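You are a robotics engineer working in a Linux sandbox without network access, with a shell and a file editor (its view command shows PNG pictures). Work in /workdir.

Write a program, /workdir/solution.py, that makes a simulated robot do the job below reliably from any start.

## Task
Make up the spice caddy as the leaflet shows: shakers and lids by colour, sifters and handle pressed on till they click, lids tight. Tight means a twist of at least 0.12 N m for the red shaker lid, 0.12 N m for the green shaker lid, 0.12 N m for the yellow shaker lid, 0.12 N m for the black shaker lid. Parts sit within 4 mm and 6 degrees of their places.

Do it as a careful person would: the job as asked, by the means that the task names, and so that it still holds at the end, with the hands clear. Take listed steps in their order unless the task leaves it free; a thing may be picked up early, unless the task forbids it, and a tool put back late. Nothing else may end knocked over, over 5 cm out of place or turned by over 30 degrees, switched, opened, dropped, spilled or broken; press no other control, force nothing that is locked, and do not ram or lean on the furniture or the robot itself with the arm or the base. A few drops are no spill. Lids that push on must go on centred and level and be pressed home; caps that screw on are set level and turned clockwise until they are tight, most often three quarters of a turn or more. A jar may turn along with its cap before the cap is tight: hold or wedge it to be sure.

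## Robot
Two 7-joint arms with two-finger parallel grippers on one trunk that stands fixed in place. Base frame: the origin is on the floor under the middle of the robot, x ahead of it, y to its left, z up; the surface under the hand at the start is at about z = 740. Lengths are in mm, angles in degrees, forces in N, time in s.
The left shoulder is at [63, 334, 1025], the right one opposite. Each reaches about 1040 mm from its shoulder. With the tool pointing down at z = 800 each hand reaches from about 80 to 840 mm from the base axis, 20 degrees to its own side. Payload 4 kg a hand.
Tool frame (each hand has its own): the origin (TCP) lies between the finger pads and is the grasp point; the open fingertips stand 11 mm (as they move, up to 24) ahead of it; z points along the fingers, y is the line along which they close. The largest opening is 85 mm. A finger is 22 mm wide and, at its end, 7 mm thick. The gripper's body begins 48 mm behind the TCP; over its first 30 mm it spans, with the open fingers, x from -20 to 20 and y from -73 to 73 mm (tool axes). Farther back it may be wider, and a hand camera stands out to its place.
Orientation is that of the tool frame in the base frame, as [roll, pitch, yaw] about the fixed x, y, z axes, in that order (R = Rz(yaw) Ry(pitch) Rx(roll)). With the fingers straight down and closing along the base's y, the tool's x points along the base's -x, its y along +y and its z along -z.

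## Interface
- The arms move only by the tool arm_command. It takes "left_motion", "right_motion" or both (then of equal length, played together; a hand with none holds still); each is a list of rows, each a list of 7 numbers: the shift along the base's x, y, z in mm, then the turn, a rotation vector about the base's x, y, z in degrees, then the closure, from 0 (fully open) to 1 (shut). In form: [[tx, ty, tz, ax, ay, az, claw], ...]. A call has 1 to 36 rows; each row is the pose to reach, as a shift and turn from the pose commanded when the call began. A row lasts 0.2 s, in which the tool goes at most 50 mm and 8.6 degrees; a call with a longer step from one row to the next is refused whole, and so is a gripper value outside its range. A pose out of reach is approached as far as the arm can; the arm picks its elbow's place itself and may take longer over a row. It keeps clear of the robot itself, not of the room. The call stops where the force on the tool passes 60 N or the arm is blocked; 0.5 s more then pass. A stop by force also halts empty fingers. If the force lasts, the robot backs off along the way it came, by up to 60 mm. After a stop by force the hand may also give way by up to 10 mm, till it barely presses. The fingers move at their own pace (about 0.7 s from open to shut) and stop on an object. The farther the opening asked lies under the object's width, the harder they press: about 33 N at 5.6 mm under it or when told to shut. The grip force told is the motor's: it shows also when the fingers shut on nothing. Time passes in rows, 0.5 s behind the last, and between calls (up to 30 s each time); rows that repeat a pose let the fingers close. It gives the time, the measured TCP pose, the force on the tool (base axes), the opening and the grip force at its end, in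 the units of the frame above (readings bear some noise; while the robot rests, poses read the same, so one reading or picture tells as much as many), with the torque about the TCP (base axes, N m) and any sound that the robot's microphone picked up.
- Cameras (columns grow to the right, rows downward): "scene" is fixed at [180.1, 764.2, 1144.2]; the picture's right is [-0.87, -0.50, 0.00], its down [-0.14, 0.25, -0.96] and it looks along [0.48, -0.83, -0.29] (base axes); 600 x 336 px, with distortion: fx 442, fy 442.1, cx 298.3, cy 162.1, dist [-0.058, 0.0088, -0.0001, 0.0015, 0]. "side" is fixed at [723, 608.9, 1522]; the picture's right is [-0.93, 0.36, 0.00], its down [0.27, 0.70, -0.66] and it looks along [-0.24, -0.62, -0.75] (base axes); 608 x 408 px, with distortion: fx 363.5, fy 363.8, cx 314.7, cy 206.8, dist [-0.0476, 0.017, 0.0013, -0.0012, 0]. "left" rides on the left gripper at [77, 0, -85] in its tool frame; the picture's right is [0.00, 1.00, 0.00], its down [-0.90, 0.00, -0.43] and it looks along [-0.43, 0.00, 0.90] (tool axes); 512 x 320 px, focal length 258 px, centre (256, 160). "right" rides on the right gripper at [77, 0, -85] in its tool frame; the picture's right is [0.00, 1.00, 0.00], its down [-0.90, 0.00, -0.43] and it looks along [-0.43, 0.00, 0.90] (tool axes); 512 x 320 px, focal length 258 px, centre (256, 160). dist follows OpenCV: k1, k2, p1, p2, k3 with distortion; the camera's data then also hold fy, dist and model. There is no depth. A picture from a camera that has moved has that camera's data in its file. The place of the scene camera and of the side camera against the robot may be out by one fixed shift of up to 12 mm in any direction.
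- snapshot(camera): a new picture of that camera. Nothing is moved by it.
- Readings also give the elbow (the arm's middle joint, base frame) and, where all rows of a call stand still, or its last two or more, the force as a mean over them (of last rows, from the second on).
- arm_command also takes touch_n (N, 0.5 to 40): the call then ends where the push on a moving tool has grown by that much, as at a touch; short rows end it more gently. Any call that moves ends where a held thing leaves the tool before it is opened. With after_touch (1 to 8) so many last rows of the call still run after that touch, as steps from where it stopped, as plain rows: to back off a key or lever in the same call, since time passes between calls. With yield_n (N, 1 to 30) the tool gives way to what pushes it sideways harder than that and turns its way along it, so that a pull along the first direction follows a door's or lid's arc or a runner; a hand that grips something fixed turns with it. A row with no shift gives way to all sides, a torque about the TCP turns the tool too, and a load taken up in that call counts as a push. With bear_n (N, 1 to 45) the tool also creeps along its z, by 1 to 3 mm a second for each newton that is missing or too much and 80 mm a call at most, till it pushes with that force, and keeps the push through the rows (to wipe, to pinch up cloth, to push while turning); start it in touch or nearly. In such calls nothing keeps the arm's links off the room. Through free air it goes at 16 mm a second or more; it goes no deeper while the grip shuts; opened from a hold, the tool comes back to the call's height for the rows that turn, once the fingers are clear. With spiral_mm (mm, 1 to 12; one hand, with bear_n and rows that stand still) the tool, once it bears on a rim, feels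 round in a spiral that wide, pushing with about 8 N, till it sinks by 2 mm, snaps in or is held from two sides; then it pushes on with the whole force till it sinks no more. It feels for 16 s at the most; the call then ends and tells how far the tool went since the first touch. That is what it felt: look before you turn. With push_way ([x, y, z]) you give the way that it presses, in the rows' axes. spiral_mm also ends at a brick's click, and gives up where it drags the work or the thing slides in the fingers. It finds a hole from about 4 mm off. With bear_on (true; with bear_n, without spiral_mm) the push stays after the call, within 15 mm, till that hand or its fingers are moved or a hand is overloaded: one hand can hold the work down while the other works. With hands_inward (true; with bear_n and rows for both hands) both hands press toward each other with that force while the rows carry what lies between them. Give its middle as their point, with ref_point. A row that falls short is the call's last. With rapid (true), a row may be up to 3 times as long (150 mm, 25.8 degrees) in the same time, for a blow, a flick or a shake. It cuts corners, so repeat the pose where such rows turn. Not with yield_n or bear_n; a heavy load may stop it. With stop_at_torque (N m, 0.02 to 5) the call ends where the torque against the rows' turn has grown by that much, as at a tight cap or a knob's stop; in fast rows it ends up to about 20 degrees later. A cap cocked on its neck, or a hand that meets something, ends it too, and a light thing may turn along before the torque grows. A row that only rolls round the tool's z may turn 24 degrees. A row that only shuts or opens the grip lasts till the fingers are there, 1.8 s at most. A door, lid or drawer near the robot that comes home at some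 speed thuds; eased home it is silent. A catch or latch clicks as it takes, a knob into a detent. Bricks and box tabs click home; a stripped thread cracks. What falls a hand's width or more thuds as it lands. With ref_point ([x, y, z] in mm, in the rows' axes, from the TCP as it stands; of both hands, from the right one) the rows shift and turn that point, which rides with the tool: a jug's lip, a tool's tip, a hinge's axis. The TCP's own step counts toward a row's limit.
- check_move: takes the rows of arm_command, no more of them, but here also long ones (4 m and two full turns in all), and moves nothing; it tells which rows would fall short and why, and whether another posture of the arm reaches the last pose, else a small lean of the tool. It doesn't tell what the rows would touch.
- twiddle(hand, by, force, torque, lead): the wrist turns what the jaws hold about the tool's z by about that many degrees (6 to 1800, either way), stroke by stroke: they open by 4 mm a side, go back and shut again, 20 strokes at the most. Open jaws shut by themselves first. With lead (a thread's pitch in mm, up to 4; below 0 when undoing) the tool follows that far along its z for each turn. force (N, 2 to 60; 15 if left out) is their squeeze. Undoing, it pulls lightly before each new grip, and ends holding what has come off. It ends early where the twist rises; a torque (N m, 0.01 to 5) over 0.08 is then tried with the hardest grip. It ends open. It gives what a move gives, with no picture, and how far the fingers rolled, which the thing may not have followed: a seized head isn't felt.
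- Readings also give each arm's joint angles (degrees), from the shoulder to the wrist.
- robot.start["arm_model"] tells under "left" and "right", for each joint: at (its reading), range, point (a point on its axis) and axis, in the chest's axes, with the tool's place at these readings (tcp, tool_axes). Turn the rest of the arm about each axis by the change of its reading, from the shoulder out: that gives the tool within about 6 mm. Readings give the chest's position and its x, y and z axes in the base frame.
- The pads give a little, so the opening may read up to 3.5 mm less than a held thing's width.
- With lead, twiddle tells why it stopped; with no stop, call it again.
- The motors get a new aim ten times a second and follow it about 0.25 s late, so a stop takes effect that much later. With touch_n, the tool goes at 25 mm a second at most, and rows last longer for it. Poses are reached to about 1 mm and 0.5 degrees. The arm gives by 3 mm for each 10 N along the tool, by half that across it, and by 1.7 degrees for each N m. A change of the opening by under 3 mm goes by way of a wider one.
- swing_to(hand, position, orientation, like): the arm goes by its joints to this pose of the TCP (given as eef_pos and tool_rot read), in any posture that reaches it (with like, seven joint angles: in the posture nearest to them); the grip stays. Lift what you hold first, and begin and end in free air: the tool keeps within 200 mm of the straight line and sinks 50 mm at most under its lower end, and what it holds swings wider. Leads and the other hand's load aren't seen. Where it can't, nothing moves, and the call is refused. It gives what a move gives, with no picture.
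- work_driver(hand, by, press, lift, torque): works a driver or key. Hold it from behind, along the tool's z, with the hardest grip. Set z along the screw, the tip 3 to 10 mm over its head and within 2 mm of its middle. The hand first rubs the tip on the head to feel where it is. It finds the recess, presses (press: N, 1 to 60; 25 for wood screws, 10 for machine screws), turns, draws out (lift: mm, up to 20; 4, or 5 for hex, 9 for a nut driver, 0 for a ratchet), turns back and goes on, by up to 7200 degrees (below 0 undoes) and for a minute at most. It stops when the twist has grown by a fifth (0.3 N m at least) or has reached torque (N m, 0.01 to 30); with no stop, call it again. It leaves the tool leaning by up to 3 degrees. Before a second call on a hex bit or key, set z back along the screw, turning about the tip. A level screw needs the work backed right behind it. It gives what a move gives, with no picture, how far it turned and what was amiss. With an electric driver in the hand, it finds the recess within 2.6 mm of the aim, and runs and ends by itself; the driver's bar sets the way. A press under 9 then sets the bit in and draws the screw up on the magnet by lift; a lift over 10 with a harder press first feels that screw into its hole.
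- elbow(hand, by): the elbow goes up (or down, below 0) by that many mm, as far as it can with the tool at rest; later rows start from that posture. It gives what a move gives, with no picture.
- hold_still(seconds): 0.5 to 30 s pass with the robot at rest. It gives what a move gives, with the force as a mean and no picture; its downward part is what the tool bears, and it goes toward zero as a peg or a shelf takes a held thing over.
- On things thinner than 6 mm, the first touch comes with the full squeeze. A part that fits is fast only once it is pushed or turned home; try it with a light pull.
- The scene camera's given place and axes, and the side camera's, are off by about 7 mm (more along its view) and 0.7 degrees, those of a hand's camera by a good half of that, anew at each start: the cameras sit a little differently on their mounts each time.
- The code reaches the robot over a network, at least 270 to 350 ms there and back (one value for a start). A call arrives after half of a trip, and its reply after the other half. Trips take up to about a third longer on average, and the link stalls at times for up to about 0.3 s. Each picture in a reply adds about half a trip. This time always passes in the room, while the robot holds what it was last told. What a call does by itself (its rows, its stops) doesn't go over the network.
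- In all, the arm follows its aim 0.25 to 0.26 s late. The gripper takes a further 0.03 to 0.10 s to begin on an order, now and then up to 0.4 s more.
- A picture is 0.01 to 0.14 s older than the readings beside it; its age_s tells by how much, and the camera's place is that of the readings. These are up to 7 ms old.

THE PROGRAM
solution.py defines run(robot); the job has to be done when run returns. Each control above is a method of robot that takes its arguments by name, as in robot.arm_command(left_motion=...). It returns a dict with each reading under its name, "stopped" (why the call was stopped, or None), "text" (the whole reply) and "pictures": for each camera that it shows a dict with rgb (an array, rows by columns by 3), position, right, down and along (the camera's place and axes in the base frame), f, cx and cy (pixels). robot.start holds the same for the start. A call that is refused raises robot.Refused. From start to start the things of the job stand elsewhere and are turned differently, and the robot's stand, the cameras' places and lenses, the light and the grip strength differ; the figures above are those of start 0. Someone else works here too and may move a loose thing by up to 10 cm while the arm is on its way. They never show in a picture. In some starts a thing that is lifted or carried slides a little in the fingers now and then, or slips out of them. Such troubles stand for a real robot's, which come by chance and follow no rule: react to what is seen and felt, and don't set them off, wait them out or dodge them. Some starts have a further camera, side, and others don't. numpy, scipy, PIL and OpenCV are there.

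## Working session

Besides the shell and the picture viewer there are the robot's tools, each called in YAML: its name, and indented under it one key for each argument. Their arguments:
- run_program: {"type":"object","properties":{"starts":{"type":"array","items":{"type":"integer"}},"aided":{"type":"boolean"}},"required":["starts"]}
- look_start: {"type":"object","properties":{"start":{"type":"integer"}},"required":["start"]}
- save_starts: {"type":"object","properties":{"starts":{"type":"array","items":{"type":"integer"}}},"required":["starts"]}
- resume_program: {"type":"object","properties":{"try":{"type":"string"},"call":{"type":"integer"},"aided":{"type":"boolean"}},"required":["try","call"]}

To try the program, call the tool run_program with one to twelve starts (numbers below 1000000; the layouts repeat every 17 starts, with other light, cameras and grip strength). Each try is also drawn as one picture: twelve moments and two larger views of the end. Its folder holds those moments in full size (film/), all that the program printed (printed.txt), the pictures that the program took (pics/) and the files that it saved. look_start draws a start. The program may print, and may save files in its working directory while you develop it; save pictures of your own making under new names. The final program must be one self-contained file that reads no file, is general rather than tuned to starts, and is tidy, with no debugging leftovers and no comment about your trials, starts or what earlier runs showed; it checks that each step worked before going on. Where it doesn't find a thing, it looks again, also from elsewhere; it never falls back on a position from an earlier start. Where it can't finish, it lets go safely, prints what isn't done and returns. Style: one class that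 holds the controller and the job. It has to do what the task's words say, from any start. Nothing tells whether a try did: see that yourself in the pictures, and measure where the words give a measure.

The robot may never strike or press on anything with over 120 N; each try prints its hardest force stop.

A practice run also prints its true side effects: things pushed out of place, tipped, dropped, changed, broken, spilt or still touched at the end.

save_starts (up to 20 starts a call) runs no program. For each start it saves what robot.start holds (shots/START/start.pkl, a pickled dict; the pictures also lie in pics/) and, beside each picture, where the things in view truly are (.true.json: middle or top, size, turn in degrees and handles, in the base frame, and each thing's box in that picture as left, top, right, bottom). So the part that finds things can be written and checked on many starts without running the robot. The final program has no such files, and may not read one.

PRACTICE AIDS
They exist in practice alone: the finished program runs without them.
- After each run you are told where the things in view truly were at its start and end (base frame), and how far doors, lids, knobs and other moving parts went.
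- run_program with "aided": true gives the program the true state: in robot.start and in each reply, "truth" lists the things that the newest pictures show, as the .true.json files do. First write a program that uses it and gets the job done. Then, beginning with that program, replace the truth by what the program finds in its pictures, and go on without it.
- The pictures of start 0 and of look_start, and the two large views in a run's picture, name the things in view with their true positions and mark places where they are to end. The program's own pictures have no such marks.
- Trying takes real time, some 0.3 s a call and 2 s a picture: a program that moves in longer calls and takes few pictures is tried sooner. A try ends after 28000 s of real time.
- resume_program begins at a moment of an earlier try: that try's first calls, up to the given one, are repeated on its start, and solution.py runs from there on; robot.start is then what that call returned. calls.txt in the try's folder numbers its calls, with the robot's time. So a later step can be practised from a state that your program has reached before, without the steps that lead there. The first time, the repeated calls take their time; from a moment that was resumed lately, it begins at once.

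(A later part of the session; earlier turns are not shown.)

```bash
cd /workdir && sed -n 1,420p src/e_job.py
```

```text
# ---------------------------------------------------------------- the job

class CaddyMaker:
    """Makes up the caddy with one hand at a time. A step that goes wrong raises RuntimeError and is tried again."""

    def __init__(self, robot):
        self.robot = robot
        self.state = robot.start
        self.hand = "left"  # the hand at work; the other one is parked
        self.aim = self.pose()  # the pose that it was last told to take
        self.opening = WIDE
        self.held = None  # the thing in it, in the tool frame
        self.clicked = False
        self.mount = {hand: np.zeros(6) for hand in SIDE}
        self.tone = {hand: np.zeros(3, np.float32) for hand in SIDE}
        self.caddy = None
        self.trays = []
        self.loose = []
        self.fitted = []  # (kind, colour of the pocket)
        self.depth = np.full(PLAN.shape[:2], -1000.0)
        self.wall = -np.inf  # y of the wall at the table's right end

    # ------------------------------------------------------------ moving

    def pose(self):
        rot = Rotation.from_euler("xyz", self.state[f"{self.hand}_tool_rot"], degrees=True).as_matrix()
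        return np.array(self.state[f"{self.hand}_eef_pos"], float), rot

    def width(self):
        return self.state[f"{self.hand}_grip_width"]

    def force(self):
        return np.linalg.norm(self.state[f"{self.hand}_contact_force"])

    def upright(self):
        """The tool pointing straight down, with the fingers closing the way that they do now."""
        return down(heading(self.aim[1][:, 1]) - 90)

    def command(self, poses, **options):
        """Plays the poses as rows and keeps track of the aim; returns whether a touch ended them."""
        start, facing = self.aim
        rows = [np.r_[pos - start, rotvec(rot @ facing.T), 1 - self.opening / WIDE].tolist() for pos, rot in poses]
        self.state = self.robot.arm_command(**{f"{self.hand}_motion": rows}, **options)
        self.clicked |= "heard: snap" in self.state["text"]
        stopped = self.state["stopped"] or ""
        touched = "as was asked" in stopped
        (pos, rot), (here, now) = poses[-1], self.pose()
        if touched:
            way = unit(pos - start)
            pos = start + way * ((here - start) @ way)
        astray = np.linalg.norm(here - pos) > 4 + self.force()
        trust = 1.0 if astray or "bear_n" in options or (stopped and not touched) else 0.15 * (self.force() < 4)
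        self.aim = pos + trust * (here - pos), spin(trust * rotvec(now @ rot.T)) @ rot
        if any(fault in stopped for fault in FAULTS):
            raise RuntimeError(f"the {self.hand} hand {stopped}")
        return touched

    def grip(self, opening):
        self.opening = min(opening, WIDE)
        self.command([self.aim] * 2)

    def move(self, pos, rot, pace=40.0, touch=None):
        """Goes straight to a pose, by pace mm a row. With touch, returns whether that force ended the move."""
        poses = path(self.hand, self.aim, (pos, rot), pace, eased=not touch) + [(pos, rot)] * 2
        options = {"touch_n": touch} if touch else {}
        touched = any(self.command(poses[first:first + 36], **options) for first in range(0, len(poses), 36))
        if not touched and np.linalg.norm(self.aim[0] - pos) > 15:
            raise RuntimeError(f"the {self.hand} hand fell short of its aim")
        return touched

    def lower(self, pos, rot, pace=5.0):
        """Goes down through what should be free air."""
        if self.move(pos, rot, pace, touch=6):
            self.rise(20)
            raise RuntimeError(f"the {self.hand} hand met something on its way down")

    def rise(self, height, pace=15.0):
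        self.move(*raised(self.hand, *self.aim, self.aim[0][2] + height), pace)

    def body(self, opening):
        """Points on the hand and on what it holds, in the tool frame."""
        if self.held is None:
            return hand_points(opening)
        return np.r_[hand_points(self.width()), hull(self.held), hull(self.held) + UP * SLIDE]

    def travel(self, pos, rot, opening=None):
        """Goes to a pose by way of the lowest level that clears everything."""
        points = self.body(max(self.width(), opening or 0))
        for level in np.arange(max(self.aim[0][2], pos[2]), 1100, 8):
            ends = raised(self.hand, *self.aim, level), raised(self.hand, pos, rot, level)
            swept = np.array([p + points @ r.T for p, r in path(self.hand, *ends, pace=15, eased=False)])
            if level > 1000 or (swept[..., 2].min() > TABLE + 10 and self.room(swept) > 8):
                break
        if level > self.aim[0][2] + 2:
            self.move(*ends[0])
        self.opening = opening or self.opening
        self.move(*ends[1])
        if level > pos[2] + 35:
            self.move(pos + UP * 25, rot)
        if level > pos[2] + 2:
            self.lower(pos, rot)

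    def swing_to(self, pos, pitch, yaw, joints):
        """Goes to a pose by the joints, in the posture nearest to the given one."""
        self.state = self.robot.swing_to(hand=self.hand, position=list(pos), orientation=[180, pitch, yaw], like=joints)
        self.aim = self.pose()
        if self.state["stopped"]:
            raise RuntimeError(f"the {self.hand} hand {self.state['stopped']}")

    def swing_home(self):
        """Brings the arm into the elbow-up posture that the straight moves keep."""
        self.swing_to((430, 320 * SIDE[self.hand], 1050), 0, -90 * SIDE[self.hand], REACHING_DOWN)

    def unfold(self):
        for hand in ("right", "left"):
            self.switch(hand)
            self.swing_home()

    def park(self):
        self.travel(np.array(PARKING[self.hand]), down(90 * SIDE[self.hand]), opening=WIDE)

    def switch(self, hand, held=None):
        """Goes on with that hand, and leaves the other one as it is."""
        self.hand, self.held = hand, held
        self.aim, self.opening = self.pose(), WIDE if held is None else 0

    def use(self, hand):
        if hand != self.hand:
            self.park()
            self.switch(hand)

    def can_take(self, hand, pos, rot, stretch):
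        """Whether the arm reaches a pose without coming near the wall."""
        arm = posture(hand, pos, rot)
        return min(arm.elbow[1], arm.wrist[1]) > self.wall + 70 and reachable(hand, pos, rot, stretch)

    # ------------------------------------------------------------ what stands where

    def seat(self, kind, colour=None):
        """A part as it sits in the finished caddy."""
        xy = (0, 0) if kind == "handle" else POCKETS[colour]
        return thing(kind, colour, placed(self.caddy, (*xy, SEAT[kind])), self.caddy.rot)

    def parts(self):
        return [self.seat(*part) for part in self.fitted]

    def things(self):
        return ([self.caddy] + self.parts() if self.caddy else []) + self.trays + self.loose

    def room(self, points):
        """The least distance of the points from the things and from what stands round the table."""
        depth = on_plan(self.depth, points)
        over = (points[..., 2] - TABLE - 100 - 2 * np.maximum(depth, 0)) / 2
        near = [item for item in self.things() if np.linalg.norm(points - item.pos, axis=-1).min() < 230]
        return min(gaps(points, near).min(), np.maximum(-depth, over).min(), points[..., 1].min() - self.wall)

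    def floor(self, points):
        """The height of what a thing at each of these places rests on."""
        def over(item, halves):
            return (abs((points[..., :2] - item.pos[:2]) @ item.rot[:2, :2]) < halves).all(-1)

        height = TRAY_FLOOR * np.any([over(tray, TRAY_HALVES[tray.colour]) for tray in self.trays], 0)
        height = np.where(over(self.caddy, CADDY_HALF), CADDY_HEIGHT, height)
        for colour in POCKETS:
            inside = NECK if ("shaker", colour) in self.fitted else SEAT["shaker"]
            height = np.where(over(self.seat("shaker", colour), 14), inside, height)
        return TABLE + height

    def grounded(self, item):
        """The thing resting on its floor, if it nearly does; the handle may stand in its block or lean on it."""
        floor = self.floor(middle(item))
        drop = hull(item)[:, 2].min() - floor
        return rested(item, floor) if floor < TABLE + NECK and -8 < drop < (0 if item.kind == "handle" else 6) else item

    def known(self, kind, colour):
        return [item for item in self.loose if item.kind == kind and item.colour in (colour, None)]

    def replace(self, old, new):
        self.loose = [item for item in self.loose if item is not old] + [new] * (new is not None)
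        return new

    def carried(self):
        tcp, tool = self.pose()
        return moved(self.held, tcp + tool @ self.held.pos, tool @ self.held.rot)

    def note_held(self, item):
        tcp, tool = self.pose()
        self.held = moved(item, (item.pos - tcp) @ tool, tool.T @ item.rot)

    def slant(self):
        """The angle between the tool and the axis of the thing that it holds."""
        return angle(self.held.rot[:, 2], -UP)

    # ------------------------------------------------------------ looking

    def look(self):
        picture = self.robot.snapshot(camera=self.hand)["pictures"][self.hand]
        view = make_view(picture, *self.pose(), self.width(), self.mount[self.hand])
        view.tones -= self.tone[self.hand]
        return view

    def look_from(self, target, height, yaws):
        """Pictures of a place from above, with the hand turned to each of those yaws that it can take."""
        views = []
        for yaw in yaws:
            pose = within_reach(self.hand, np.array([*target[:2], TABLE + 30]), height, down(yaw * SIDE[self.hand]))
            if pose:
                self.travel(*pose, opening=WIDE if self.held is None else None)
                views.append(self.look())
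        return views

    def scan(self):
        """Pictures of the hand's half of the table."""
        side, views = SIDE[self.hand], []
        for y, lean in SCAN[self.hand]:
            self.travel(np.array([600, y, 980.0]), down(90 * side, lean), opening=WIDE)
            views.append(self.look())
        return views

    def calibrate(self, views):
        """Finds the camera's true place on the hand from views of the caddy; returns the views put right."""
        for yaw, height in ((50, 155), (120, 100), (190, 125), (260, 100)):
            views = views + self.look_from(self.caddy.pos, height, [yaw])
        found = moved(self.caddy, self.caddy.pos, self.caddy.rot, mount=self.mount[self.hand])
        for reach in (14.0, 4.0):
            found = fit(seeing(views, found), found, (10, 10, 0, 0, 0, 5), reach, mount=found.mount)
        if found.support < 0.6:
            raise RuntimeError(f"the {self.hand} camera does not agree with the caddy's outline")
        self.caddy, self.mount[self.hand] = found, found.mount
        return [mounted(view, found.mount) for view in views]

    def survey(self):
        """Finds the caddy, the trays, the free table and all the parts."""
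        scans = {}
        for hand in ("left", "right"):
            self.use(hand)
            scans[hand] = self.scan()
            tone = table_tone(scans[hand])
            self.tone[hand] += tone
            for view in scans[hand]:
                view.tones -= tone
        everywhere = np.ones(PLAN.shape[:2], bool)
        found = [item for views in scans.values() for item in search(views, "caddy", None, everywhere, count=2)]
        if not found:
            raise RuntimeError("the caddy is not to be seen")
        self.caddy, self.trays, self.loose, views = max(found, key=lambda item: item.rating), [], [], []
        for hand in ("left", "right"):
            self.use(hand)
            views += self.calibrate(scans[hand])
        for shape in TRAY_HALVES:
            free = ~np.any([footprint(item, 40) for item in self.things()], 0)
            self.trays += [tray for tray in search(views, "tray", shape, free, count=2)[:1] if tray.rating > 0.35]
        self.depth = surroundings(views, self.things())
        self.wall = np.median(PLAN[0, (self.depth[80:180] < 0).argmax(1), 1])
        for kind, colour in [(kind, colour) for kind in ("shaker", "lid") for colour in POCKETS] + [("sifter", None)] * 4:
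            self.replace(None, self.spot(views, kind, colour))
        for i, tray in enumerate(self.trays):
            if tray.colour == "long":
                self.trays[i] = tray = with_block(views, tray)
                views += self.look_from(placed(tray, -Y * BLOCK_PLACE), 180, (70, 130))
        self.replace(None, self.spot(views, "handle", None))

    def unclaimed(self, kind, but):
        """The cells of the plan where a missing part may be: not those of the loose things, or of its own kind."""
        taken = [item for item in self.loose if item is not but] + [part for part in self.parts() if part.kind == kind]
        return ~np.any([self.depth >= 0] + [footprint(item, 2) for item in taken], 0)

    def spot(self, views, kind, colour, but=None):
        """The best match in the views for a thing that stands on the table or a tray; or None."""
        found = search(masked(views, self.parts()), kind, colour, self.unclaimed(kind, but) & ~footprint(self.caddy, 5))
        return self.grounded(found[0]) if found and found[0].rating > BELIEF[kind] else None

    def spot_fallen(self, views, kind, colour, but):
        """The best match in the views for a thing that may lie any way up, and on the caddy too; or None."""
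        floor, allowed = self.floor(PLAN), self.unclaimed(kind, but)
        others = [item for item in self.things() if item is not but]
        best, most = None, BELIEF[kind]
        for level in np.unique(floor):
            cells = allowed & ndimage.binary_dilation(floor == level, iterations=6)
            clear = masked(views, [part for part in self.parts() if hull(part)[:, 2].max() > level + 20])
            found = [right_way_up(clear, item) for item in search(clear, kind, colour, cells, level, count=2)]
            if kind != "handle":
                found += search_fallen(clear, kind, colour, cells, level)
            for item in found:
                core = middle(item) + 0.6 * (hull(item) - middle(item))
                rests = -7 < hull(item)[:, 2].min() - level < 12 and on_plan(cells, middle(item)[None]).all()
                worth = item.rating * min(item.shown / (1.5 if askew(item) else 0.6), 1) + 0.08 * (not askew(item))
                apart = level == TABLE + NECK or gaps(core, others).min() > -1
                if rests and apart and item.rating > BELIEF[kind] and worth > most:
                    best, most = self.grounded(item), worth
        return best

    def find_again(self, kind, colour, last=None):
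        """Looks round the place where a thing was last, then over the whole table; takes a close look if it fell."""
        def found_in(views):
            item = self.spot_fallen(views, kind, colour, last) if views else None
            if item is not None and askew(item):
                close = self.look_from(middle(item), 150, (40, 90, 140))
                return self.spot_fallen(close or views, kind, colour, last)
            return item

        found = None if last is None else found_in(self.look_from(middle(last), 180, (40, 90, 140)))
        for hand in sorted(SIDE, key=lambda hand: hand != self.hand):
            if found is None:
                self.use(hand)
                found = found_in(self.scan())
        if self.replace(last, found) is None:
            raise RuntimeError(f"the {name(kind, colour)} is not to be seen")
        return found

    def track_caddy(self, views):
        """Brings the caddy's pose up to date from the views, looking again from above if it has gone."""
        def located(views):
            return settle(views, self.caddy, 4.0, blockers=self.parts() + ([self.carried()] if self.held else []))

        found = located(views)
        if found.support < 0.55:
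            views = self.look_from(self.caddy.pos, 190, (70, 130))
            self.caddy = (search(views, "caddy", None, self.depth < 0, count=2) + [self.caddy])[0]
            found = located(views)
        if found.support < 0.45:
            raise RuntimeError("the caddy is not to be seen")
        self.caddy = found

    def check_held(self):
        """Takes a picture, measures how the held thing sits in the fingers and returns the picture."""
        if self.width() < 8:
            raise RuntimeError(f"the {self.held.kind} is no longer in the hand")
        view = self.look()
        found = in_hand(view, self.carried())
        if found.support > 0.35:
            self.note_held(found)
        return view

    # ------------------------------------------------------------ taking and setting down

    def plan_grasp(self, item, hands=tuple(SIDE)):
        """The grasp with the most room round the fingers, with little lean and the wrist at ease."""
        best = Record(worth=-np.inf)
        others = [other for other in self.things() if other is not item]
        for pos, rot, cost in grasp_choices(item, self.floor(middle(item))):
            if best.worth > 15 - cost:
                break
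            for hand in hands:
                if not (self.can_take(hand, pos, rot, 720) and reachable(hand, pos + UP * 30, rot, 724)):
                    continue
                ease = -cost - strain(hand, pos, rot) - 3 * (hand != self.hand) - max(-SIDE[hand] * pos[1], 0) / 25
                for gap in (18, 13, 8):
                    if best.worth < ease + gap:
                        opening = girth(item) + gap
                        way = np.outer((0, 20, 45), way_up(rot))
                        room = self.room(pos + hand_points(opening) @ rot.T + way[:, None])
                        room = min(room, gaps(pos + hand_points(girth(item)) @ rot.T, others).min())
                        worth = ease + 2 * min(room, 7.5) + 3 * min(room - 2, 0)
                        if worth > best.worth:
                            best = Record(hand=hand, pos=pos, rot=rot, opening=opening, room=room, worth=worth)
        return best

    def above(self, plan, top):
        """The planned pose, drawn up till the fingertips are at that height."""
        level = top - (hand_points(plan.opening) @ plan.rot[2]).min()
        return raised(plan.hand, plan.pos + way_up(plan.rot) * (level - plan.pos[2]), plan.rot, level)

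    def grasp(self, item):
        """Shuts the fingers of the hand that is best placed on a loose thing, following it if it has been moved."""
        for _ in range(4):
            plan = self.plan_grasp(item)
            if plan.worth == -np.inf:
                raise RuntimeError(f"the {item.kind} is out of reach")
            self.use(plan.hand)
            item = self.approach(item, plan)
            if self.held is not None:
                return
            item = self.find_again(item.kind, item.colour, item)
        raise RuntimeError(f"the fingers do not get round the {item.kind}")

    def approach(self, item, plan):
        """Goes over a loose thing, looks, and takes it if it is still there; returns it as it was last seen."""
        top = max(hull(other)[:, 2].max() for other in self.loose if np.linalg.norm(other.pos - item.pos) < 60)
        self.travel(*self.above(plan, top + 14), opening=plan.opening)
        seen = settle([self.look()], item, 5.0)
        if seen.support > 0.45:
            item = self.replace(item, seen)
            better = self.plan_grasp(item, [self.hand])
            if better.worth > -np.inf:
                if np.linalg.norm(rotvec(better.rot @ plan.rot.T)) > 12:
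                    self.travel(*self.above(better, top + 14))
                self.descend_on(item, better)
        return item

    def descend_on(self, item, plan):
        """Lowers the open fingers round a thing and shuts them; if they do not hold it, draws them back."""
        self.opening = plan.opening
        top = hull(item)[:, 2].max()
        self.move(*self.above(plan, top + 5))
        self.move(plan.pos, plan.rot, pace=3, touch=4)
        if self.aim[0][2] < plan.pos[2] + 2.5:
            seen = settle([self.look()], item, 4.0)
            if seen.support > 0.35 and np.linalg.norm(middle(seen) - middle(item)) < 4:
                self.grip(0)
                if -3.5 < self.width() - girth(item) < 1.6:
                    self.replace(item, None)
                    self.note_held(seen)
                    axis = unit(self.held.rot[:, 2] * (1, 0, 1))
                    foot = middle(self.held) * (1, 0, 1) - axis * HEIGHT[item.kind] / 2
                    self.held = moved(seen, foot, np.c_[np.cross(Y, axis), Y, axis])
                    return
                self.grip(plan.opening)
        self.move(*self.above(plan, top + 15), pace=15)

    def release(self, rise=50.0):
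        """Opens the fingers and draws them up; returns the thing as it was left."""
        item = self.carried()
        self.grip(self.width() + 11)
        self.held = None
        self.rise(rise, pace=12)
        return item
```

```bash
cd /workdir && sed -n 420,760p src/e_job.py
```

```text
    def holding_pose(self, foot, yaw, tilt=0):
        """The tool's pose, at about this yaw, that puts the held thing's foot there, tilted so far from upright."""
        axis = down(yaw) @ self.held.rot[:, 2]
        rot = spin(unit(swing(axis, UP)) * (angle(axis, UP) - tilt)) @ down(yaw)
        if self.held.kind == "shaker" and not tilt:
            rot = spin(UP * -wrap(heading(rot @ self.held.rot[:, 0]) - yaw, 90)) @ rot
        return foot - rot @ self.held.pos, rot

    def resting_pose(self, place, yaw):
        """The tool's pose that rests the held thing on the table, as near to upright as it can; and that thing."""
        _, rot = self.holding_pose(place, yaw, resting_tilt(self.slant()))
        item = moved(self.held, rot @ self.held.pos, rot @ self.held.rot)
        pos = place - [*middle(item)[:2], hull(item)[:, 2].min()]
        return pos, rot, moved(item, item.pos + pos, item.rot)

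    def resting_place(self):
        """A roomy place on the table, and a yaw, at which the held thing can be set down and taken anew."""
        places = lattice(np.arange(380, 700, 40), SIDE[self.hand] * np.arange(-80, 520, 40), [TABLE])
        room = np.minimum(gaps(places + UP * 6, self.things()), -on_plan(self.depth, places))
        worths = np.minimum(room, 60 + HEIGHT[self.held.kind] / 2) / 4 - np.linalg.norm(places - self.aim[0], axis=1) / 60
        best = Record(worth=-np.inf)
        for worth, place in sorted(zip(worths, places), key=lambda pair: -pair[0])[:12]:
            for yaw in range(0, 360, 30):
                pos, rot, item = self.resting_pose(place, yaw)
                if self.floor(place) == TABLE and all(self.can_take(self.hand, pos + UP * z, rot, 700) for z in (0, 100)):
                    ease = worth - strain(self.hand, pos, rot) - np.linalg.norm(rotvec(rot @ self.aim[1].T)) / 60
                    ease += 2 * min(self.room(pos + self.body(0) @ rot.T), 10) + self.plan_grasp(item, [self.hand]).worth
                    if ease > best.worth:
                        best = Record(place=place, yaw=yaw, worth=ease)
        if best.worth == -np.inf:
            raise RuntimeError(f"there is no room to set the {self.held.kind} down")
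        return best.place, best.yaw

    def land(self):
        """Lowers the held thing till it rests on something, lets go of it and returns it."""
        (pos, rot), item = self.aim, self.carried()
        pos = pos - UP * (hull(item)[:, 2].min() - self.floor(middle(item)))
        if not self.move(pos + UP * 5, rot, pace=3, touch=3):
            self.move(pos - UP * 10, rot, pace=1, touch=3)
        item = self.release()
        return self.replace(None, rested(item, self.floor(middle(item))))

    def set_down(self):
        """Rests the held thing on free table and returns it."""
        place, yaw = self.resting_place()
        pos, rot, _ = self.resting_pose(place, yaw)
        self.travel(pos + UP * (SLIDE + 12), rot)
        self.check_held()
        pos, rot, _ = self.resting_pose(place, yaw)
        self.move(pos + UP * (SLIDE + 8), rot)
        return self.land()

    def hand_over(self):
        """Holds a handle that was taken lying upright, for the other hand to take it by the knob."""
        giver, taker = sorted(SIDE, key=lambda hand: hand != self.hand)
        ahead = unit((HANDOVER[giver] - SHOULDER[giver]) * (1, 1, 0))
        self.travel(SHOULDER[giver] + ahead * 450 + UP * 25, down(heading(-ahead)))
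        try:
            self.swing_to(HANDOVER[giver].tolist(), -90, float(heading(ahead)), REACHING_AHEAD)
            self.check_held()
        except (RuntimeError, self.robot.Refused):
            self.swing_home()
            raise
        given, item = self.held, self.replace(None, self.carried())
        self.switch(taker)
        try:
            item = self.approach(item, self.plan_grasp(item, [taker]))
            if self.held is None:
                raise RuntimeError("the other hand does not get hold of the handle")
            taken, given = self.held, None
            self.switch(giver)
            self.grip(50)
            self.switch(taker, taken)
            self.move(self.aim[0] + ahead * 40, self.aim[1], pace=10)
        finally:
            self.replace(item, None)
            self.move(np.array([520.0, 370 * SIDE[taker], self.aim[0][2]]), self.aim[1])
            taken = self.held
            self.switch(giver, given)
            self.swing_home()
            if given is None:
                self.switch(taker, taken)

    def fetch(self, kind, colour):
        """Brings a thing into a hand, fit to be put in; one that sits at a slant is set down and taken anew."""
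        known = self.known(kind, colour) or [self.find_again(kind, colour)]
        item = max(known, key=lambda item: self.plan_grasp(item).worth)
        for _ in range(7):
            self.grasp(item)
            self.rise(28, pace=8)
            self.check_held()
            if kind == "handle" and angle(self.held.rot[:, 2], X) < 25:
                self.hand_over()
            if self.slant() < (5 if kind == "sifter" else 11):
                return
            item = self.set_down()
        raise RuntimeError(f"the {kind} does not come upright")

    def empty_hand(self):
        """After a setback: sets down what the hand still holds, or notes where it fell."""
        if self.held is not None and self.width() > 8:
            try:
                self.set_down()
            except RuntimeError:
                if self.held is None or self.width() < 8:
                    raise
                self.land()
        elif self.held is not None:
            fallen, self.held = self.carried(), None
            self.find_again(fallen.kind, fallen.colour, fallen)
        elif self.opening == 0:
            self.grip(self.width() + 14)

    # ------------------------------------------------------------ the steps

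    def bring_caddy_near(self):
        """Slides the empty caddy, held by the wall between two pockets, to where both hands reach all of it."""
        self.use("left" if self.caddy.pos[1] > 40 else "right")
        self.track_caddy(self.look_from(self.caddy.pos, 130, [90]))
        route = self.caddy_route()
        if route is None:
            return
        grasps = [(placed(self.caddy, spin(UP * wall) @ X * 46 + UP * 40),
                   down(heading(self.caddy.rot[:, 0]) + wall + flip, lean), abs(lean))
                  for wall in range(0, 360, 90) for flip in (0, 180) for lean in (0, -10, 10, -20, 20)]
        grasps = [(pos, rot, lean + pos[0] / 10 + strain(self.hand, pos, rot)) for pos, rot, lean in grasps
                  if all(reachable(self.hand, pos + shift + UP * z, rot) for shift in (0, *route) for z in (0, 50))]
        if not grasps:
            raise RuntimeError("the caddy is out of reach")
        pos, rot, _ = min(grasps, key=lambda grasp: grasp[2])
        self.travel(pos + UP * 45, rot, opening=66)
        before = self.caddy
        self.track_caddy([self.look()])
        if np.linalg.norm(self.caddy.pos - before.pos) > 4:
            raise RuntimeError("the caddy has moved")
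        self.lower(pos, rot, pace=3)
        self.grip(0)
        if abs(self.width() - 44) > 4:
            raise RuntimeError("the fingers missed the caddy's wall")
        for shift in route:
            self.move(pos + shift, rot, pace=12)
        self.caddy = moved(self.caddy, self.caddy.pos + route[-1], self.caddy.rot)
        self.grip(66)
        self.rise(50)
        self.track_caddy(self.look_from(self.caddy.pos, 130, [90]))

    def caddy_route(self):
        """Two shifts that lead the caddy past everything to a roomy place near the robot; None if it may stay."""
        taken = np.any([footprint(item, 0) for item in self.trays + self.loose], 0)
        free = np.minimum(ndimage.distance_transform_edt(~taken) * CELL, -self.depth)
        rim = rectangle(CADDY_HALF, CADDY_HALF, 0, 19, share=19 / 18)[0] @ self.caddy.rot.T

        def room(shifts):
            return on_plan(free, self.caddy.pos + shifts[..., None, :] + rim).min(-1)

        shifts = lattice(np.arange(-330, 101, 10), np.arange(-200, 201, 10), [0])
        goals = self.caddy.pos + shifts
        stretch = np.max([np.hypot(*(goals - shoulder)[:, :2].T) for shoulder in SHOULDER.values()], 0)
        worth = (np.minimum(room(shifts), 45) - np.maximum(stretch - 590, 0) - 0.3 * np.maximum(450 - goals[:, 0], 0)
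                 - 0.03 * np.linalg.norm(shifts, axis=1) - 5 * shifts.any(1))
        needed = min(room(np.zeros(3)) - 2, 8)
        along = np.linspace(0, 1, 30)[:, None, None]
        for shift in shifts[np.argsort(-worth)]:
            if not shift.any():
                return None
            corners = np.r_[[shift / 2], lattice(np.linspace(shift[0], 0, 6), np.arange(-60, 61, 10), [0])]
            least = np.minimum(room(along * corners), room(corners + along * (shift - corners))).min(0)
            if least.max() > needed:
                return [corners[np.minimum(least, 25).argmax()], shift]
        return None

    def bring_over(self, kind, colour):
        """Carries the held part over its seat, lines it up by sight, and returns the tool's pose for the seat."""
        def aim(yaw):
            return self.holding_pose(seat.pos, heading(seat.rot[:, 0]) + yaw)

        def worth(yaw):
            pos, rot = aim(yaw)
            inward = unit(self.caddy.pos - pos)[:2] @ rot[:2, 0]
            room = self.room(pos + hand_points(self.width() + 10) @ rot.T + UP * free / 2)
            out_of_reach = not reachable(self.hand, pos + hover, rot, 722)
            return min(room, 6) + 3 * inward - strain(self.hand, pos, rot) - 100 * out_of_reach

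        free, home, _ = FITS[kind]
        hover, seat = UP * (free + SLIDE + 5), self.seat(kind, colour)
        for _ in range(4):
            yaw = max(range(0, 360, 90 if kind == "shaker" else 15), key=worth)
            pos, rot = aim(yaw)
            self.travel(pos + hover, rot)
            view = self.check_held()
            if kind in CAPS and tip_lead(self.width()) > self.held.pos[2] + home - 1:
                raise RuntimeError(f"the {kind} has slid too deep into the fingers")
            self.track_caddy([view])
            seat = self.seat(kind, colour)
            if np.linalg.norm((aim(yaw)[0] - self.aim[0])[:2]) < 8:
                if kind == "lid":
                    seat.pos += self.play(masked([view], [self.carried()]), colour)
                pos, rot = aim(yaw)
                self.lower(pos + UP * free, rot, pace=3)
                return pos, rot
        raise RuntimeError("the caddy does not keep still")

    def play(self, views, colour):
        """How far a shaker stands off the middle of its pocket, as its sifter shows."""
        seat = self.seat("sifter", colour)
        found = fit(views, seat, (1, 1, 0.1, 0, 0, 0), 4.0)
        return (found.pos - seat.pos) * (1, 1, 0) * (found.support > 0.3)

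    def push(self, pos, rot, force):
        """Goes down toward a pose, and past it, till the tool bears with so much force."""
        self.move(pos - UP * (3 + force / 3), rot, pace=1, touch=force)

    def insert(self, kind, colour):
        """Puts the held part in, feeling round for the way where it catches."""
        def entered():
            return self.clicked or self.carried().pos[2] < TABLE + SEAT[kind] + home

        free, home, force = FITS[kind]
        for _ in range(TRIES):
            pos, rot = self.bring_over(kind, colour)
            for feeling in (False, False, True, True):
                if feeling:
                    self.command([self.aim] * 2, bear_n=force, spiral_mm=3, push_way=[0, 0, -1])
                else:
                    self.push(pos, rot, force)
                if not entered():
                    self.check_held()
                if entered():
                    return
            self.rise(pos[2] + free + 8 - self.aim[0][2], pace=6)
        raise RuntimeError(f"the {kind} does not go in")

    def put_in(self, kind, colour):
        """Gets a part onto its seat and keeps hold of it; one that is seen to have fallen there upright is left."""
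        seat = self.seat(kind, colour)
        self.clicked = False
        for item in self.known(kind, colour):
            if item.support > 0 and not askew(item) and (abs(item.pos - seat.pos) < (4, 4, 9)).all():
                self.replace(item, None)
                return
        self.fetch(kind, None if kind == "sifter" else colour)
        self.insert(kind, colour)

    def press_home(self, kind, colour):
        """Presses a part that has gone in till it clicks: held between the fingers, or else with their tips."""
        seat = self.seat(kind, colour)
        if self.held is not None:
            if not self.clicked:
                self.push(self.aim[0] - UP * (self.carried().pos - seat.pos), self.aim[1], 20)
            self.release(rise=60)
        if not self.clicked:
            pos = placed(seat, UP * (HEIGHT[kind] + tip_lead(0)))
            self.travel(pos + UP * 15, self.upright(), opening=4)
            self.push(pos - UP * 10, self.aim[1], 28)
            self.rise(40, pace=8)
        if not self.clicked:
            self.replace(None, thing(kind, None, seat.pos + UP * 2))
            raise RuntimeError(f"the {kind} does not click")
        self.fitted.append((kind, colour))

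    def fit_shaker(self, colour):
        self.put_in("shaker", colour)
        if self.held is not None:
            self.release(rise=60)
        self.fitted.append(("shaker", colour))

    def fit_sifter(self, colour):
        self.put_in("sifter", colour)
        self.press_home("sifter", colour)

    def fit_lid(self, colour):
        self.put_in("lid", colour)
        self.tighten(colour)

    def twiddle(self, turn, **options):
        """Turns the lid between the fingers, following its thread; returns the robot's report."""
        self.state = self.robot.twiddle(hand=self.hand, by=turn, force=20, lead=3 if turn > 0 else -3, **options)
        self.aim, self.opening = self.pose(), self.width()
        return self.state

    def tighten(self, colour):
        """Takes the lid, which rests on its neck, anew along the shaker's axis and screws it tight."""
        seat = self.seat("lid", colour)
        if self.held is None:
            self.travel(seat.pos + UP * 60, self.upright(), opening=58)
        self.grip(58)
        self.held = None
        self.move(seat.pos + UP * 31, self.upright(), pace=6)
        report = self.twiddle(720, torque=0.2)
        tight = "rose to the torque" in report["text"] and abs(report["fingers rolled"]) > 180
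        if not tight:
            self.twiddle(-abs(report["fingers rolled"]) - 60)
            self.grip(58)
        self.rise(55)
        if not tight:
            self.replace(None, moved(seat, seat.pos + UP * 4, seat.rot))
            raise RuntimeError("the lid does not come tight")
        self.fitted.append(("lid", colour))

    def fit_handle(self):
        self.put_in("handle", None)
        self.press_home("handle", None)

    def inspect(self):
        """Looks at the finished caddy from two sides; the sifters are hidden under the lids."""
        views = self.look_from(self.caddy.pos, 170, (50, 140))
        self.track_caddy(views)
        for seat in self.parts():
            if seat.kind in ("lid", "handle"):
                found = settle(views, seat, 3.0, rise=3.0)
                if found.support < 0.3 or np.linalg.norm(found.pos - seat.pos) > 5:
                    print(f"not seen in its place: the {name(seat.kind, seat.colour)}")

    def attempt(self, step, *arguments):
        """Runs a step, again after a setback; returns whether it worked."""
        for _ in range(ATTEMPTS):
            try:
                self.empty_hand()
                step(*arguments)
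                return True
            except (RuntimeError, self.robot.Refused) as setback:
                print("setback in", step.__name__, *arguments, f"({setback})")
        return False

    def run(self):
        steps = [(self.unfold,), (self.survey,), (self.bring_caddy_near,)]
        steps += [(step, colour) for step in (self.fit_shaker, self.fit_sifter, self.fit_lid) for colour in POCKETS]
        steps += [(self.fit_handle,), (self.inspect,)]
        while steps and self.attempt(*steps[0]):
            steps.pop(0)
        self.attempt(self.park)
        for step, *arguments in steps:
            print("not done:", step.__name__, *arguments)


def run(robot):
    CaddyMaker(robot).run()
```

```bash
cd /workdir && cat src/d_arm.py && cat src/z_dev.py src/o_drop.py src/o_slip.py
```

```text
# ---------------------------------------------------------------- arms and free room

def down(yaw, lean=0.0):
    """The tool pointing down; a lean tips the fingers toward the side that the camera is not on."""
    return spin(UP * yaw) @ spin(Y * -lean) @ np.diag([-1.0, 1, -1])


def posture(hand, pos, rot):
    """With the elbow up: the span from shoulder to wrist, the forearm's twist, and the wrist's bend and roll.

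    The elbow's place is given as it swings out when the arm undoes that twist.
    """
    wrist = pos - WRIST_TO_TCP * rot[:, 2] - SHOULDER[hand]
    span, way = np.linalg.norm(wrist), unit(wrist)
    along = (UPPER_ARM ** 2 - FOREARM ** 2 + span ** 2) / (2 * span)
    across = np.sqrt(max(UPPER_ARM ** 2 - along ** 2, 0))
    elbow, swung = (way * along + unit(up - way * (way @ up)) * across for up in (UP, -rot[:, 2]))
    forearm = unit(wrist - elbow)
    hinge = np.cross(forearm, rot[:, 2])
    return Record(span=span, twist=angle(np.cross(UP, way), hinge), bend=angle(forearm, rot[:, 2]),
                  roll=heading(-(hinge @ rot)[1::-1]), wrist=wrist + SHOULDER[hand], elbow=swung + SHOULDER[hand])


def reachable(hand, pos, rot, stretch=714.0):
    """Whether the arm takes this pose in comfort, and stays under the shelf over the back of the table."""
    arm = posture(hand, pos, rot)
    return (320 < arm.span < stretch and arm.twist < 65 + arm.bend and 18 < arm.bend < 108 and abs(arm.roll) < 155
            and (arm.wrist[0] < 640 or arm.wrist[2] < 1255))


def strain(hand, pos, rot):
    """A cost that grows as the wrist nears the end of its roll, or its straight position."""
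    arm = posture(hand, pos, rot)
    return (arm.roll / 110) ** 4 + max(40 - arm.bend, 0) / 10


def raised(hand, pos, rot, level):
    """The pose lifted to a level, and drawn toward the shoulder if the arm needs that."""
    pos = np.array([*pos[:2], level])
    for _ in range(20):
        if posture(hand, pos, rot).span < 722:
            break
        pos += 3 * unit((SHOULDER[hand] - pos) * (1, 1, 0))
    return pos, rot


def path(hand, start, goal, pace, eased=True):
    """The poses of a straight move, pace mm apart; the wrist rolls the way round that its joint allows."""
    (here, now), (pos, rot) = start, goal
    tilt = swing(now[:, 2], rot[:, 2])
    roll = heading(((spin(tilt) @ now).T @ rot)[:, 0])
    roll += 360 * round((posture(hand, *goal).roll - posture(hand, *start).roll - roll) / 360)
    count = int(max(np.linalg.norm(pos - here) / pace, np.hypot(roll, np.linalg.norm(tilt)) / 8)) + 1
    speeds = np.convolve(np.ones(count), np.ones(3 if eased else 1))
    return [(here + share * (pos - here), spin(tilt * share) @ spin(now[:, 2] * roll * share) @ now)
            for share in np.cumsum(speeds) / speeds.sum()]


def within_reach(hand, target, height, rot):
    """A pose that points at the target from so high above it, leaning as much as the reach asks for."""
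    for lean in range(0, 46, 3):
        turn = spin(unit(np.cross(target - SHOULDER[hand], UP)) * lean)
        pos = target - turn @ rot[:, 2] * height / abs(turn @ rot[:, 2])[2]
        if reachable(hand, pos, turn @ rot):
            return pos, turn @ rot
    return None


def way_up(rot):
    """The shift of the tool for each mm that it rises with the fingers keeping to their planes."""
    way = UP - rot[:, 1] * rot[2, 1]
    return way / way[2]


def tip_lead(opening):
    """How far the fingertips stand ahead of the TCP."""
    return 10.6 + 57 * (np.sqrt(1 - ((opening / 2 - 5) / 57) ** 2) - 0.753)


def hand_points(opening):
    """Points on the fingers, the gripper's body and the camera, in the tool frame."""
    half, tip, knuckle = opening / 2, tip_lead(opening), 53 + 0.235 * opening
    pads = [lattice((-11, -4, 4, 11), np.outer((-1, 1), (half, half + 4, half + 8 + back / 6)).ravel(), [tip - back])
            for back in (0, 7, 15, 26, 38)]
    knuckles = lattice((-18, 0, 18), np.outer((-1, 1), np.linspace(half + 4, knuckle, 5)).ravel(), tip - np.r_[42, 65, 90])
    body = [circle(38 + h / 40, -h, 12)[0] for h in (90, 130, 200, 290)]
    return np.concatenate([*pads, knuckles, *body, lattice((-20, 0, 20), (-20, 0, 20), [-48]),
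                           lattice((-55, -40), (-25, 0, 25), (-78, -122)), lattice((62, 81, 100), (-15, 15), (-80, -118)),
                           lattice((50, 80), (-46, -15, 15, 46), (-130, -168))])


def resting_tilt(slant):
    """How a thing held at this slant to the tool can be set down: upright, on its side or upside down."""
    return 0 if slant < 53 else 90 if slant < 143 else 180


def closings(item):
    """The directions across a thing along which the fingers can close, as far as they are about level."""
    axis = item.rot[:, 2]
    if item.kind == "shaker":
        ways, steepest = [spin(axis * turn) @ item.rot[:, 1] for turn in range(0, 360, 90)], 0.72
    else:
        level = unit(np.cross(UP, axis + 0.02 * X * (not askew(item))))
        ways, steepest = [unit(np.cross(axis, spin(axis * turn) @ np.cross(level, axis))) for turn in range(0, 360, 15)], 0.3
    return [way for way in ways if abs(way[2]) < steepest]


def grasp_choices(item, floor):
    """Ways to take a thing, as (TCP, tool's turn, cost); those that help to stand it upright cost less."""
    axis, lead, half = item.rot[:, 2], tip_lead(girth(item)), HEIGHT[item.kind] / 2
    if lies(item):
        pinches = [(placed(item, UP * along), depth, cost) for along, depth, cost in LYING_PINCHES[item.kind]]
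    else:
        upward = axis * np.sign(axis[2])
        pinches = [(middle(item) + upward * (z - half), depth, cost) for z, depth, cost in PINCHES[item.kind]]
    choices, fingers = [], hand_points(girth(item) + 8)
    for closing in closings(item):
        steepest = unit(closing * closing[2] - UP)
        for lean in range(-48, 49, 8):
            rot = spin(closing * -lean) @ np.c_[np.cross(closing, steepest), closing, steepest]
            slant = angle(-rot[:, 2], axis)
            effort = resting_tilt(slant) / 4.5 + (abs(lean) + abs(slant - resting_tilt(slant))) / 8 + 4 * (slant > 3)
            if item.kind == "handle" and lies(item):
                effort = abs(slant - 90) / 2 + 30 * (axis @ rot[:, 0] < 0)  # to hand it over, knob toward the camera
            effort += 25 * abs(closing[2]) + 5 * (lies(item) and rot[2, 0] < -0.3)  # the camera would hang low
            for point, depth, cost in pinches:
                pos = point - rot @ (-np.clip(lean / 5, -6, 6) * (item.kind != "shaker"), 0, lead - depth)
                lowest = pos[2] + (fingers @ rot[2]).min()
                choices.append((pos + steepest / steepest[2] * max(floor + 2 - lowest, 0), rot, effort + cost))
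    return sorted(choices, key=lambda choice: choice[2])


def solids(item):
    """A thing as prisms in its own frame: (centre, half sizes, radius of the upright edges)."""
    def drum(radius, low, high):
        return (0, 0, (low + high) / 2), (radius, radius, (high - low) / 2), radius

    if item.kind == "caddy":
        return [((0, 0, CADDY_HEIGHT / 2), (CADDY_HALF, CADDY_HALF, CADDY_HEIGHT / 2), 0)]
    if item.kind == "shaker":
        return [((0, 0, 35), (23, 23, 35), 3), drum(21, 70, HEIGHT["shaker"])]
    if item.kind == "handle":
        return [drum(6, 0, 22), drum(11, 22, 31), drum(8, 31, 112), drum(15, 112, HEIGHT["handle"])]
    if item.kind == "tray":
        (x, y), z = TRAY_HALVES[item.colour], TRAY_RIM / 2
        rims = [part for s in (-1, 1) for part in (((s * (x - 3), 0, z), (3, y, z), 0), ((0, s * (y - 3), z), (x, 3, z), 0))]
        block = (0, -BLOCK_PLACE, BLOCK_HEIGHT / 2), (BLOCK_HALF, BLOCK_HALF, BLOCK_HEIGHT / 2), 0
        return rims + [block] * (item.colour == "long")
    return [drum(RADIUS[item.kind], 0, HEIGHT[item.kind])]


def gaps(points, items):
    """Each point's distance from the nearest of the things; below 0 inside one."""
    def outside(a, b):
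        return np.hypot(np.maximum(a, 0), np.maximum(b, 0)) + np.minimum(np.maximum(a, b), 0)

    least = np.full(points.shape[:-1], 1000.0)
    for item in items:
        local = (points - item.pos) @ item.rot
        for centre, half, radius in solids(item):
            over = abs(local - centre) - half
            least = np.minimum(least, outside(outside(over[..., 0] + radius, over[..., 1] + radius) - radius, over[..., 2]))
    return least


def on_plan(plan, points):
    cells = np.moveaxis((points[..., :2] - PLAN[0, 0]) / CELL, -1, 0)
    return ndimage.map_coordinates(plan, cells, order=1, mode="nearest")


# ================= development only
import pickle, os, time, traceback
_LOG = open("log.txt", "w"); _REPLIES = []; _M = [None]; _TRUTH = [None]
def _r(a, n=1): return np.round(np.asarray(a, float), n).tolist()
def _log(*a):
    print(round(_M[0].state.get("t", 0)), len(_REPLIES), *a, file=_LOG, flush=True)
_NAMES = dict(red="paprika", green="oregano", yellow="garlic", black="pepper")
def _err(t):
    def same(n):
        w = n.split()
        return w[-1] == t.kind and (t.kind not in ("shaker", "lid") or w[0] in (t.colour, _NAMES[t.colour]))
    c = [u for u in _TRUTH[0] or [] if same(u["name"]) and "centre" in u]
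    if not c or t.kind == "tray": return ""
    u = min(c, key=lambda u: np.linalg.norm(middle(t) - u["centre"]))
    return f"ERR{_r(middle(t) - u['centre'])} tilt {angle(t.rot[:, 2], UP):.0f}/{u['tilt']}"
def _d(t): return f"{t.kind} {t.colour} {_r(t.pos)} z{_r(t.rot[:, 2], 3)} y{heading(t.rot[:, 0]):.1f} s{t.support:.2f} r{t.rating:.2f} {_err(t)}"
class _Robot:
    def __init__(s, robot, script=()):
        s.r, s.Refused, s.script = robot, robot.Refused, list(script)
        s.start = s.script.pop(0)[2] if s.script else robot.start
        _REPLIES.append(("start", None, s.start))
    def __getattr__(s, name):
        def call(**k):
            if s.script:
                was, _, o = s.script.pop(0); assert was == name, (was, name, len(_REPLIES))
                if isinstance(o, str): _REPLIES.append((name, k, o)); raise s.Refused(o)
            else:
                try: o = getattr(s.r, name)(**k)
                except s.Refused as e: _REPLIES.append((name, k, str(e))); _log("REFUSED", name, e); raise
            _REPLIES.append((name, k, o))
            if name == "snapshot": _TRUTH[0] = o.get("truth")
            else:
                h = k.get("hand") or ("left" if "left_motion" in k else "right")
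                x = {a: b for a, b in k.items() if "motion" not in a and a != "hand"}
                txt = [l[:150] for l in o["text"].split("\n") if any(w in l for w in ("heard", "stopped", "went", "rolled", "short"))]
                print(" ", round(o["t"]), len(_REPLIES), name[:5], h[0], _r(o[h + "_eef_pos"]), _r(o[h + "_tool_rot"], 0), "F", _r(o[h + "_contact_force"], 0), "w", o[h + "_grip_width"], x or "", *txt, file=_LOG, flush=True)
            return o
        return call
def _wrap(nm, show):
    f = globals()[nm]
    def g(*a, **k):
        o = f(*a, **k); show(o, *a, **k); return o
    globals()[nm] = g
_wrap("in_hand", lambda o, v, g: _log("in_hand", _d(o), "tool", _r((o.pos - v.tcp) @ v.tool), "d", _r((o.pos - g.pos) @ v.tool), _r(rotvec(o.rot @ g.rot.T) @ v.tool)))
_wrap("settle", lambda o, v, g, doubt=10, *a, **k: doubt < 10 and g.kind != "tray" and _log("settle", _d(o), "d", _r(o.pos - g.pos), _r(rotvec(o.rot @ g.rot.T)[2])))
def _wrapm(name, show):
    f = getattr(CaddyMaker, name)
    def g(s, *a, **k):
        if name.startswith(("fit_", "bring_c", "find_", "set_d", "insp", "hand_")): _log("==", name, *[x for x in a if isinstance(x, str)])
        try: o = f(s, *a, **k)
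        except RuntimeError as e:
            if not hasattr(e, "logged"): _log("!!", str(e)[:110]); e.logged = 1
            raise
        show(o, s, *a); return o
    g.__name__ = name; setattr(CaddyMaker, name, g)
for _n in ("fit_shaker", "fit_sifter", "fit_lid", "fit_handle", "bring_caddy_near", "set_down", "hand_over", "inspect", "empty_hand"): _wrapm(_n, lambda *a: None)
_wrapm("find_again", lambda o, *a: _log("refound", _d(o)))
_wrapm("survey", lambda o, s: [_log("found", _d(t)) for t in s.things()] + [_log("mounts", _r(list(s.mount.values()), 2))])
_wrapm("descend_on", lambda o, s, t, p: _log("plan", t.kind, _r(p.pos), f"yaw {heading(p.rot[:, 1]) - 90:.0f} lean {angle(-p.rot[:, 2], UP):.0f} open {p.opening} room {p.room:.1f} worth {p.worth:.1f}", s.held is not None))
_wrapm("caddy_route", lambda o, s: _log("route", o))
_wrapm("push", lambda o, s, p, *a: _log("push", round(s.pose()[0][2] - p[2], 1)))
_wrapm("play", lambda o, s, *a: _log("play", _r(o)))
_STATES = []; _SKIP = [0]; _OPT = {}
#OPT
_attempt = CaddyMaker.attempt
def _att(s, step, *a):
    _STATES.append((len(_REPLIES) - 1, step.__name__, a, pickle.dumps({k: v for k, v in vars(s).items() if k not in ("robot", "depth")})))
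    if len(_STATES) <= _SKIP[0] or len(_STATES) - 1 in _OPT.get("skip", ()): return True
    if "hook" in _OPT: _OPT["hook"](s, len(_STATES) - 1)
    _log("-- step", len(_STATES) - 1, step.__name__, *a, "after call", len(_REPLIES) - 1)
    return _attempt(s, step, *a)
CaddyMaker.attempt = _att
def run(robot):
    t0 = time.time(); m = _M[0] = CaddyMaker(_Robot(robot))
    if os.path.exists("/workdir/resume.txt"):
        f, n = open("/workdir/resume.txt").read().split(); S, m.depth = pickle.load(open(f"/workdir/runs/{f}/states.pkl", "rb"))
        vars(m).update(pickle.loads(S[int(n)][3])); m.wall = np.median(PLAN[0, (m.depth[80:180] < 0).argmax(1), 1]); _SKIP[0] = int(n); _REPLIES.extend([("skip", None, "")] * S[int(n)][0]); _log("mounts", _r(list(m.mount.values()), 2))
    try: m.run()
    except Exception: print(traceback.format_exc()[-600:])
    pickle.dump(_REPLIES, open("replies.pkl", "wb")); pickle.dump((_STATES, m.depth), open("states.pkl", "wb"))
    print("fitted", len(m.fitted), "t", m.state["t"], "calls", len(_REPLIES), "real", round(time.time() - t0))
# practice only: lets held things fall at random moments
_RNG = [None]
def _dropping(s, poses, **options):
    if _RNG[0] is None: _RNG[0] = np.random.default_rng(int(abs(s.robot.start["left_eef_pos"][0]) * 1000 + abs(s.robot.start["right_eef_pos"][1]) * 10) + _OPT.get("seed", 0))
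    far = np.linalg.norm(poses[-1][0] - s.aim[0])
    if s.held is not None and s.opening == 0 and s.width() > 8 and not options and s.held.kind in _OPT["kinds"] and _OPT["left"] > 0 and far > 35 and abs(s.aim[1][2, 2]) > .9 and _RNG[0].random() < _OPT["p"] * min(far, 150) / 150:
        _OPT["left"] -= 1
        j = int(_RNG[0].integers(0, max(len(poses) - 3, 1))); start, facing = s.aim
        rows = [np.r_[pos - start, rotvec(rot @ facing.T), 1 if i < j else 1 - (s.width() + 12) / WIDE].tolist() for i, (pos, rot) in enumerate(poses[:j + 4])]
        s.robot.arm_command(**{f"{s.hand}_motion": rows})
        s.state = s.robot.arm_command(**{f"{s.hand}_motion": [[0, 0, 0, 0, 0, 0, 1]] * 5}); s.aim = s.pose()
        _log("DROPPED", s.held.kind, s.held.colour, _r(poses[j][0] + poses[j][1] @ s.held.pos))
        raise RuntimeError("the held thing left the tool")
    return _command(s, poses, **options)
_command = CaddyMaker.command; CaddyMaker.command = _dropping
_OPT.update(kinds=("shaker", "sifter", "lid", "handle"), left=0, p=0.5)
def _hook(s, step):
    if _RNG[0] is None: _RNG[0] = np.random.default_rng(int(abs(s.robot.start["left_eef_pos"][0]) * 1000 + abs(s.robot.start["right_eef_pos"][1]) * 10) + _OPT.get("seed", 0))
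    _OPT["left"] = int(3 <= step <= 15 and _RNG[0].random() < 0.4)
_OPT["hook"] = _hook
```

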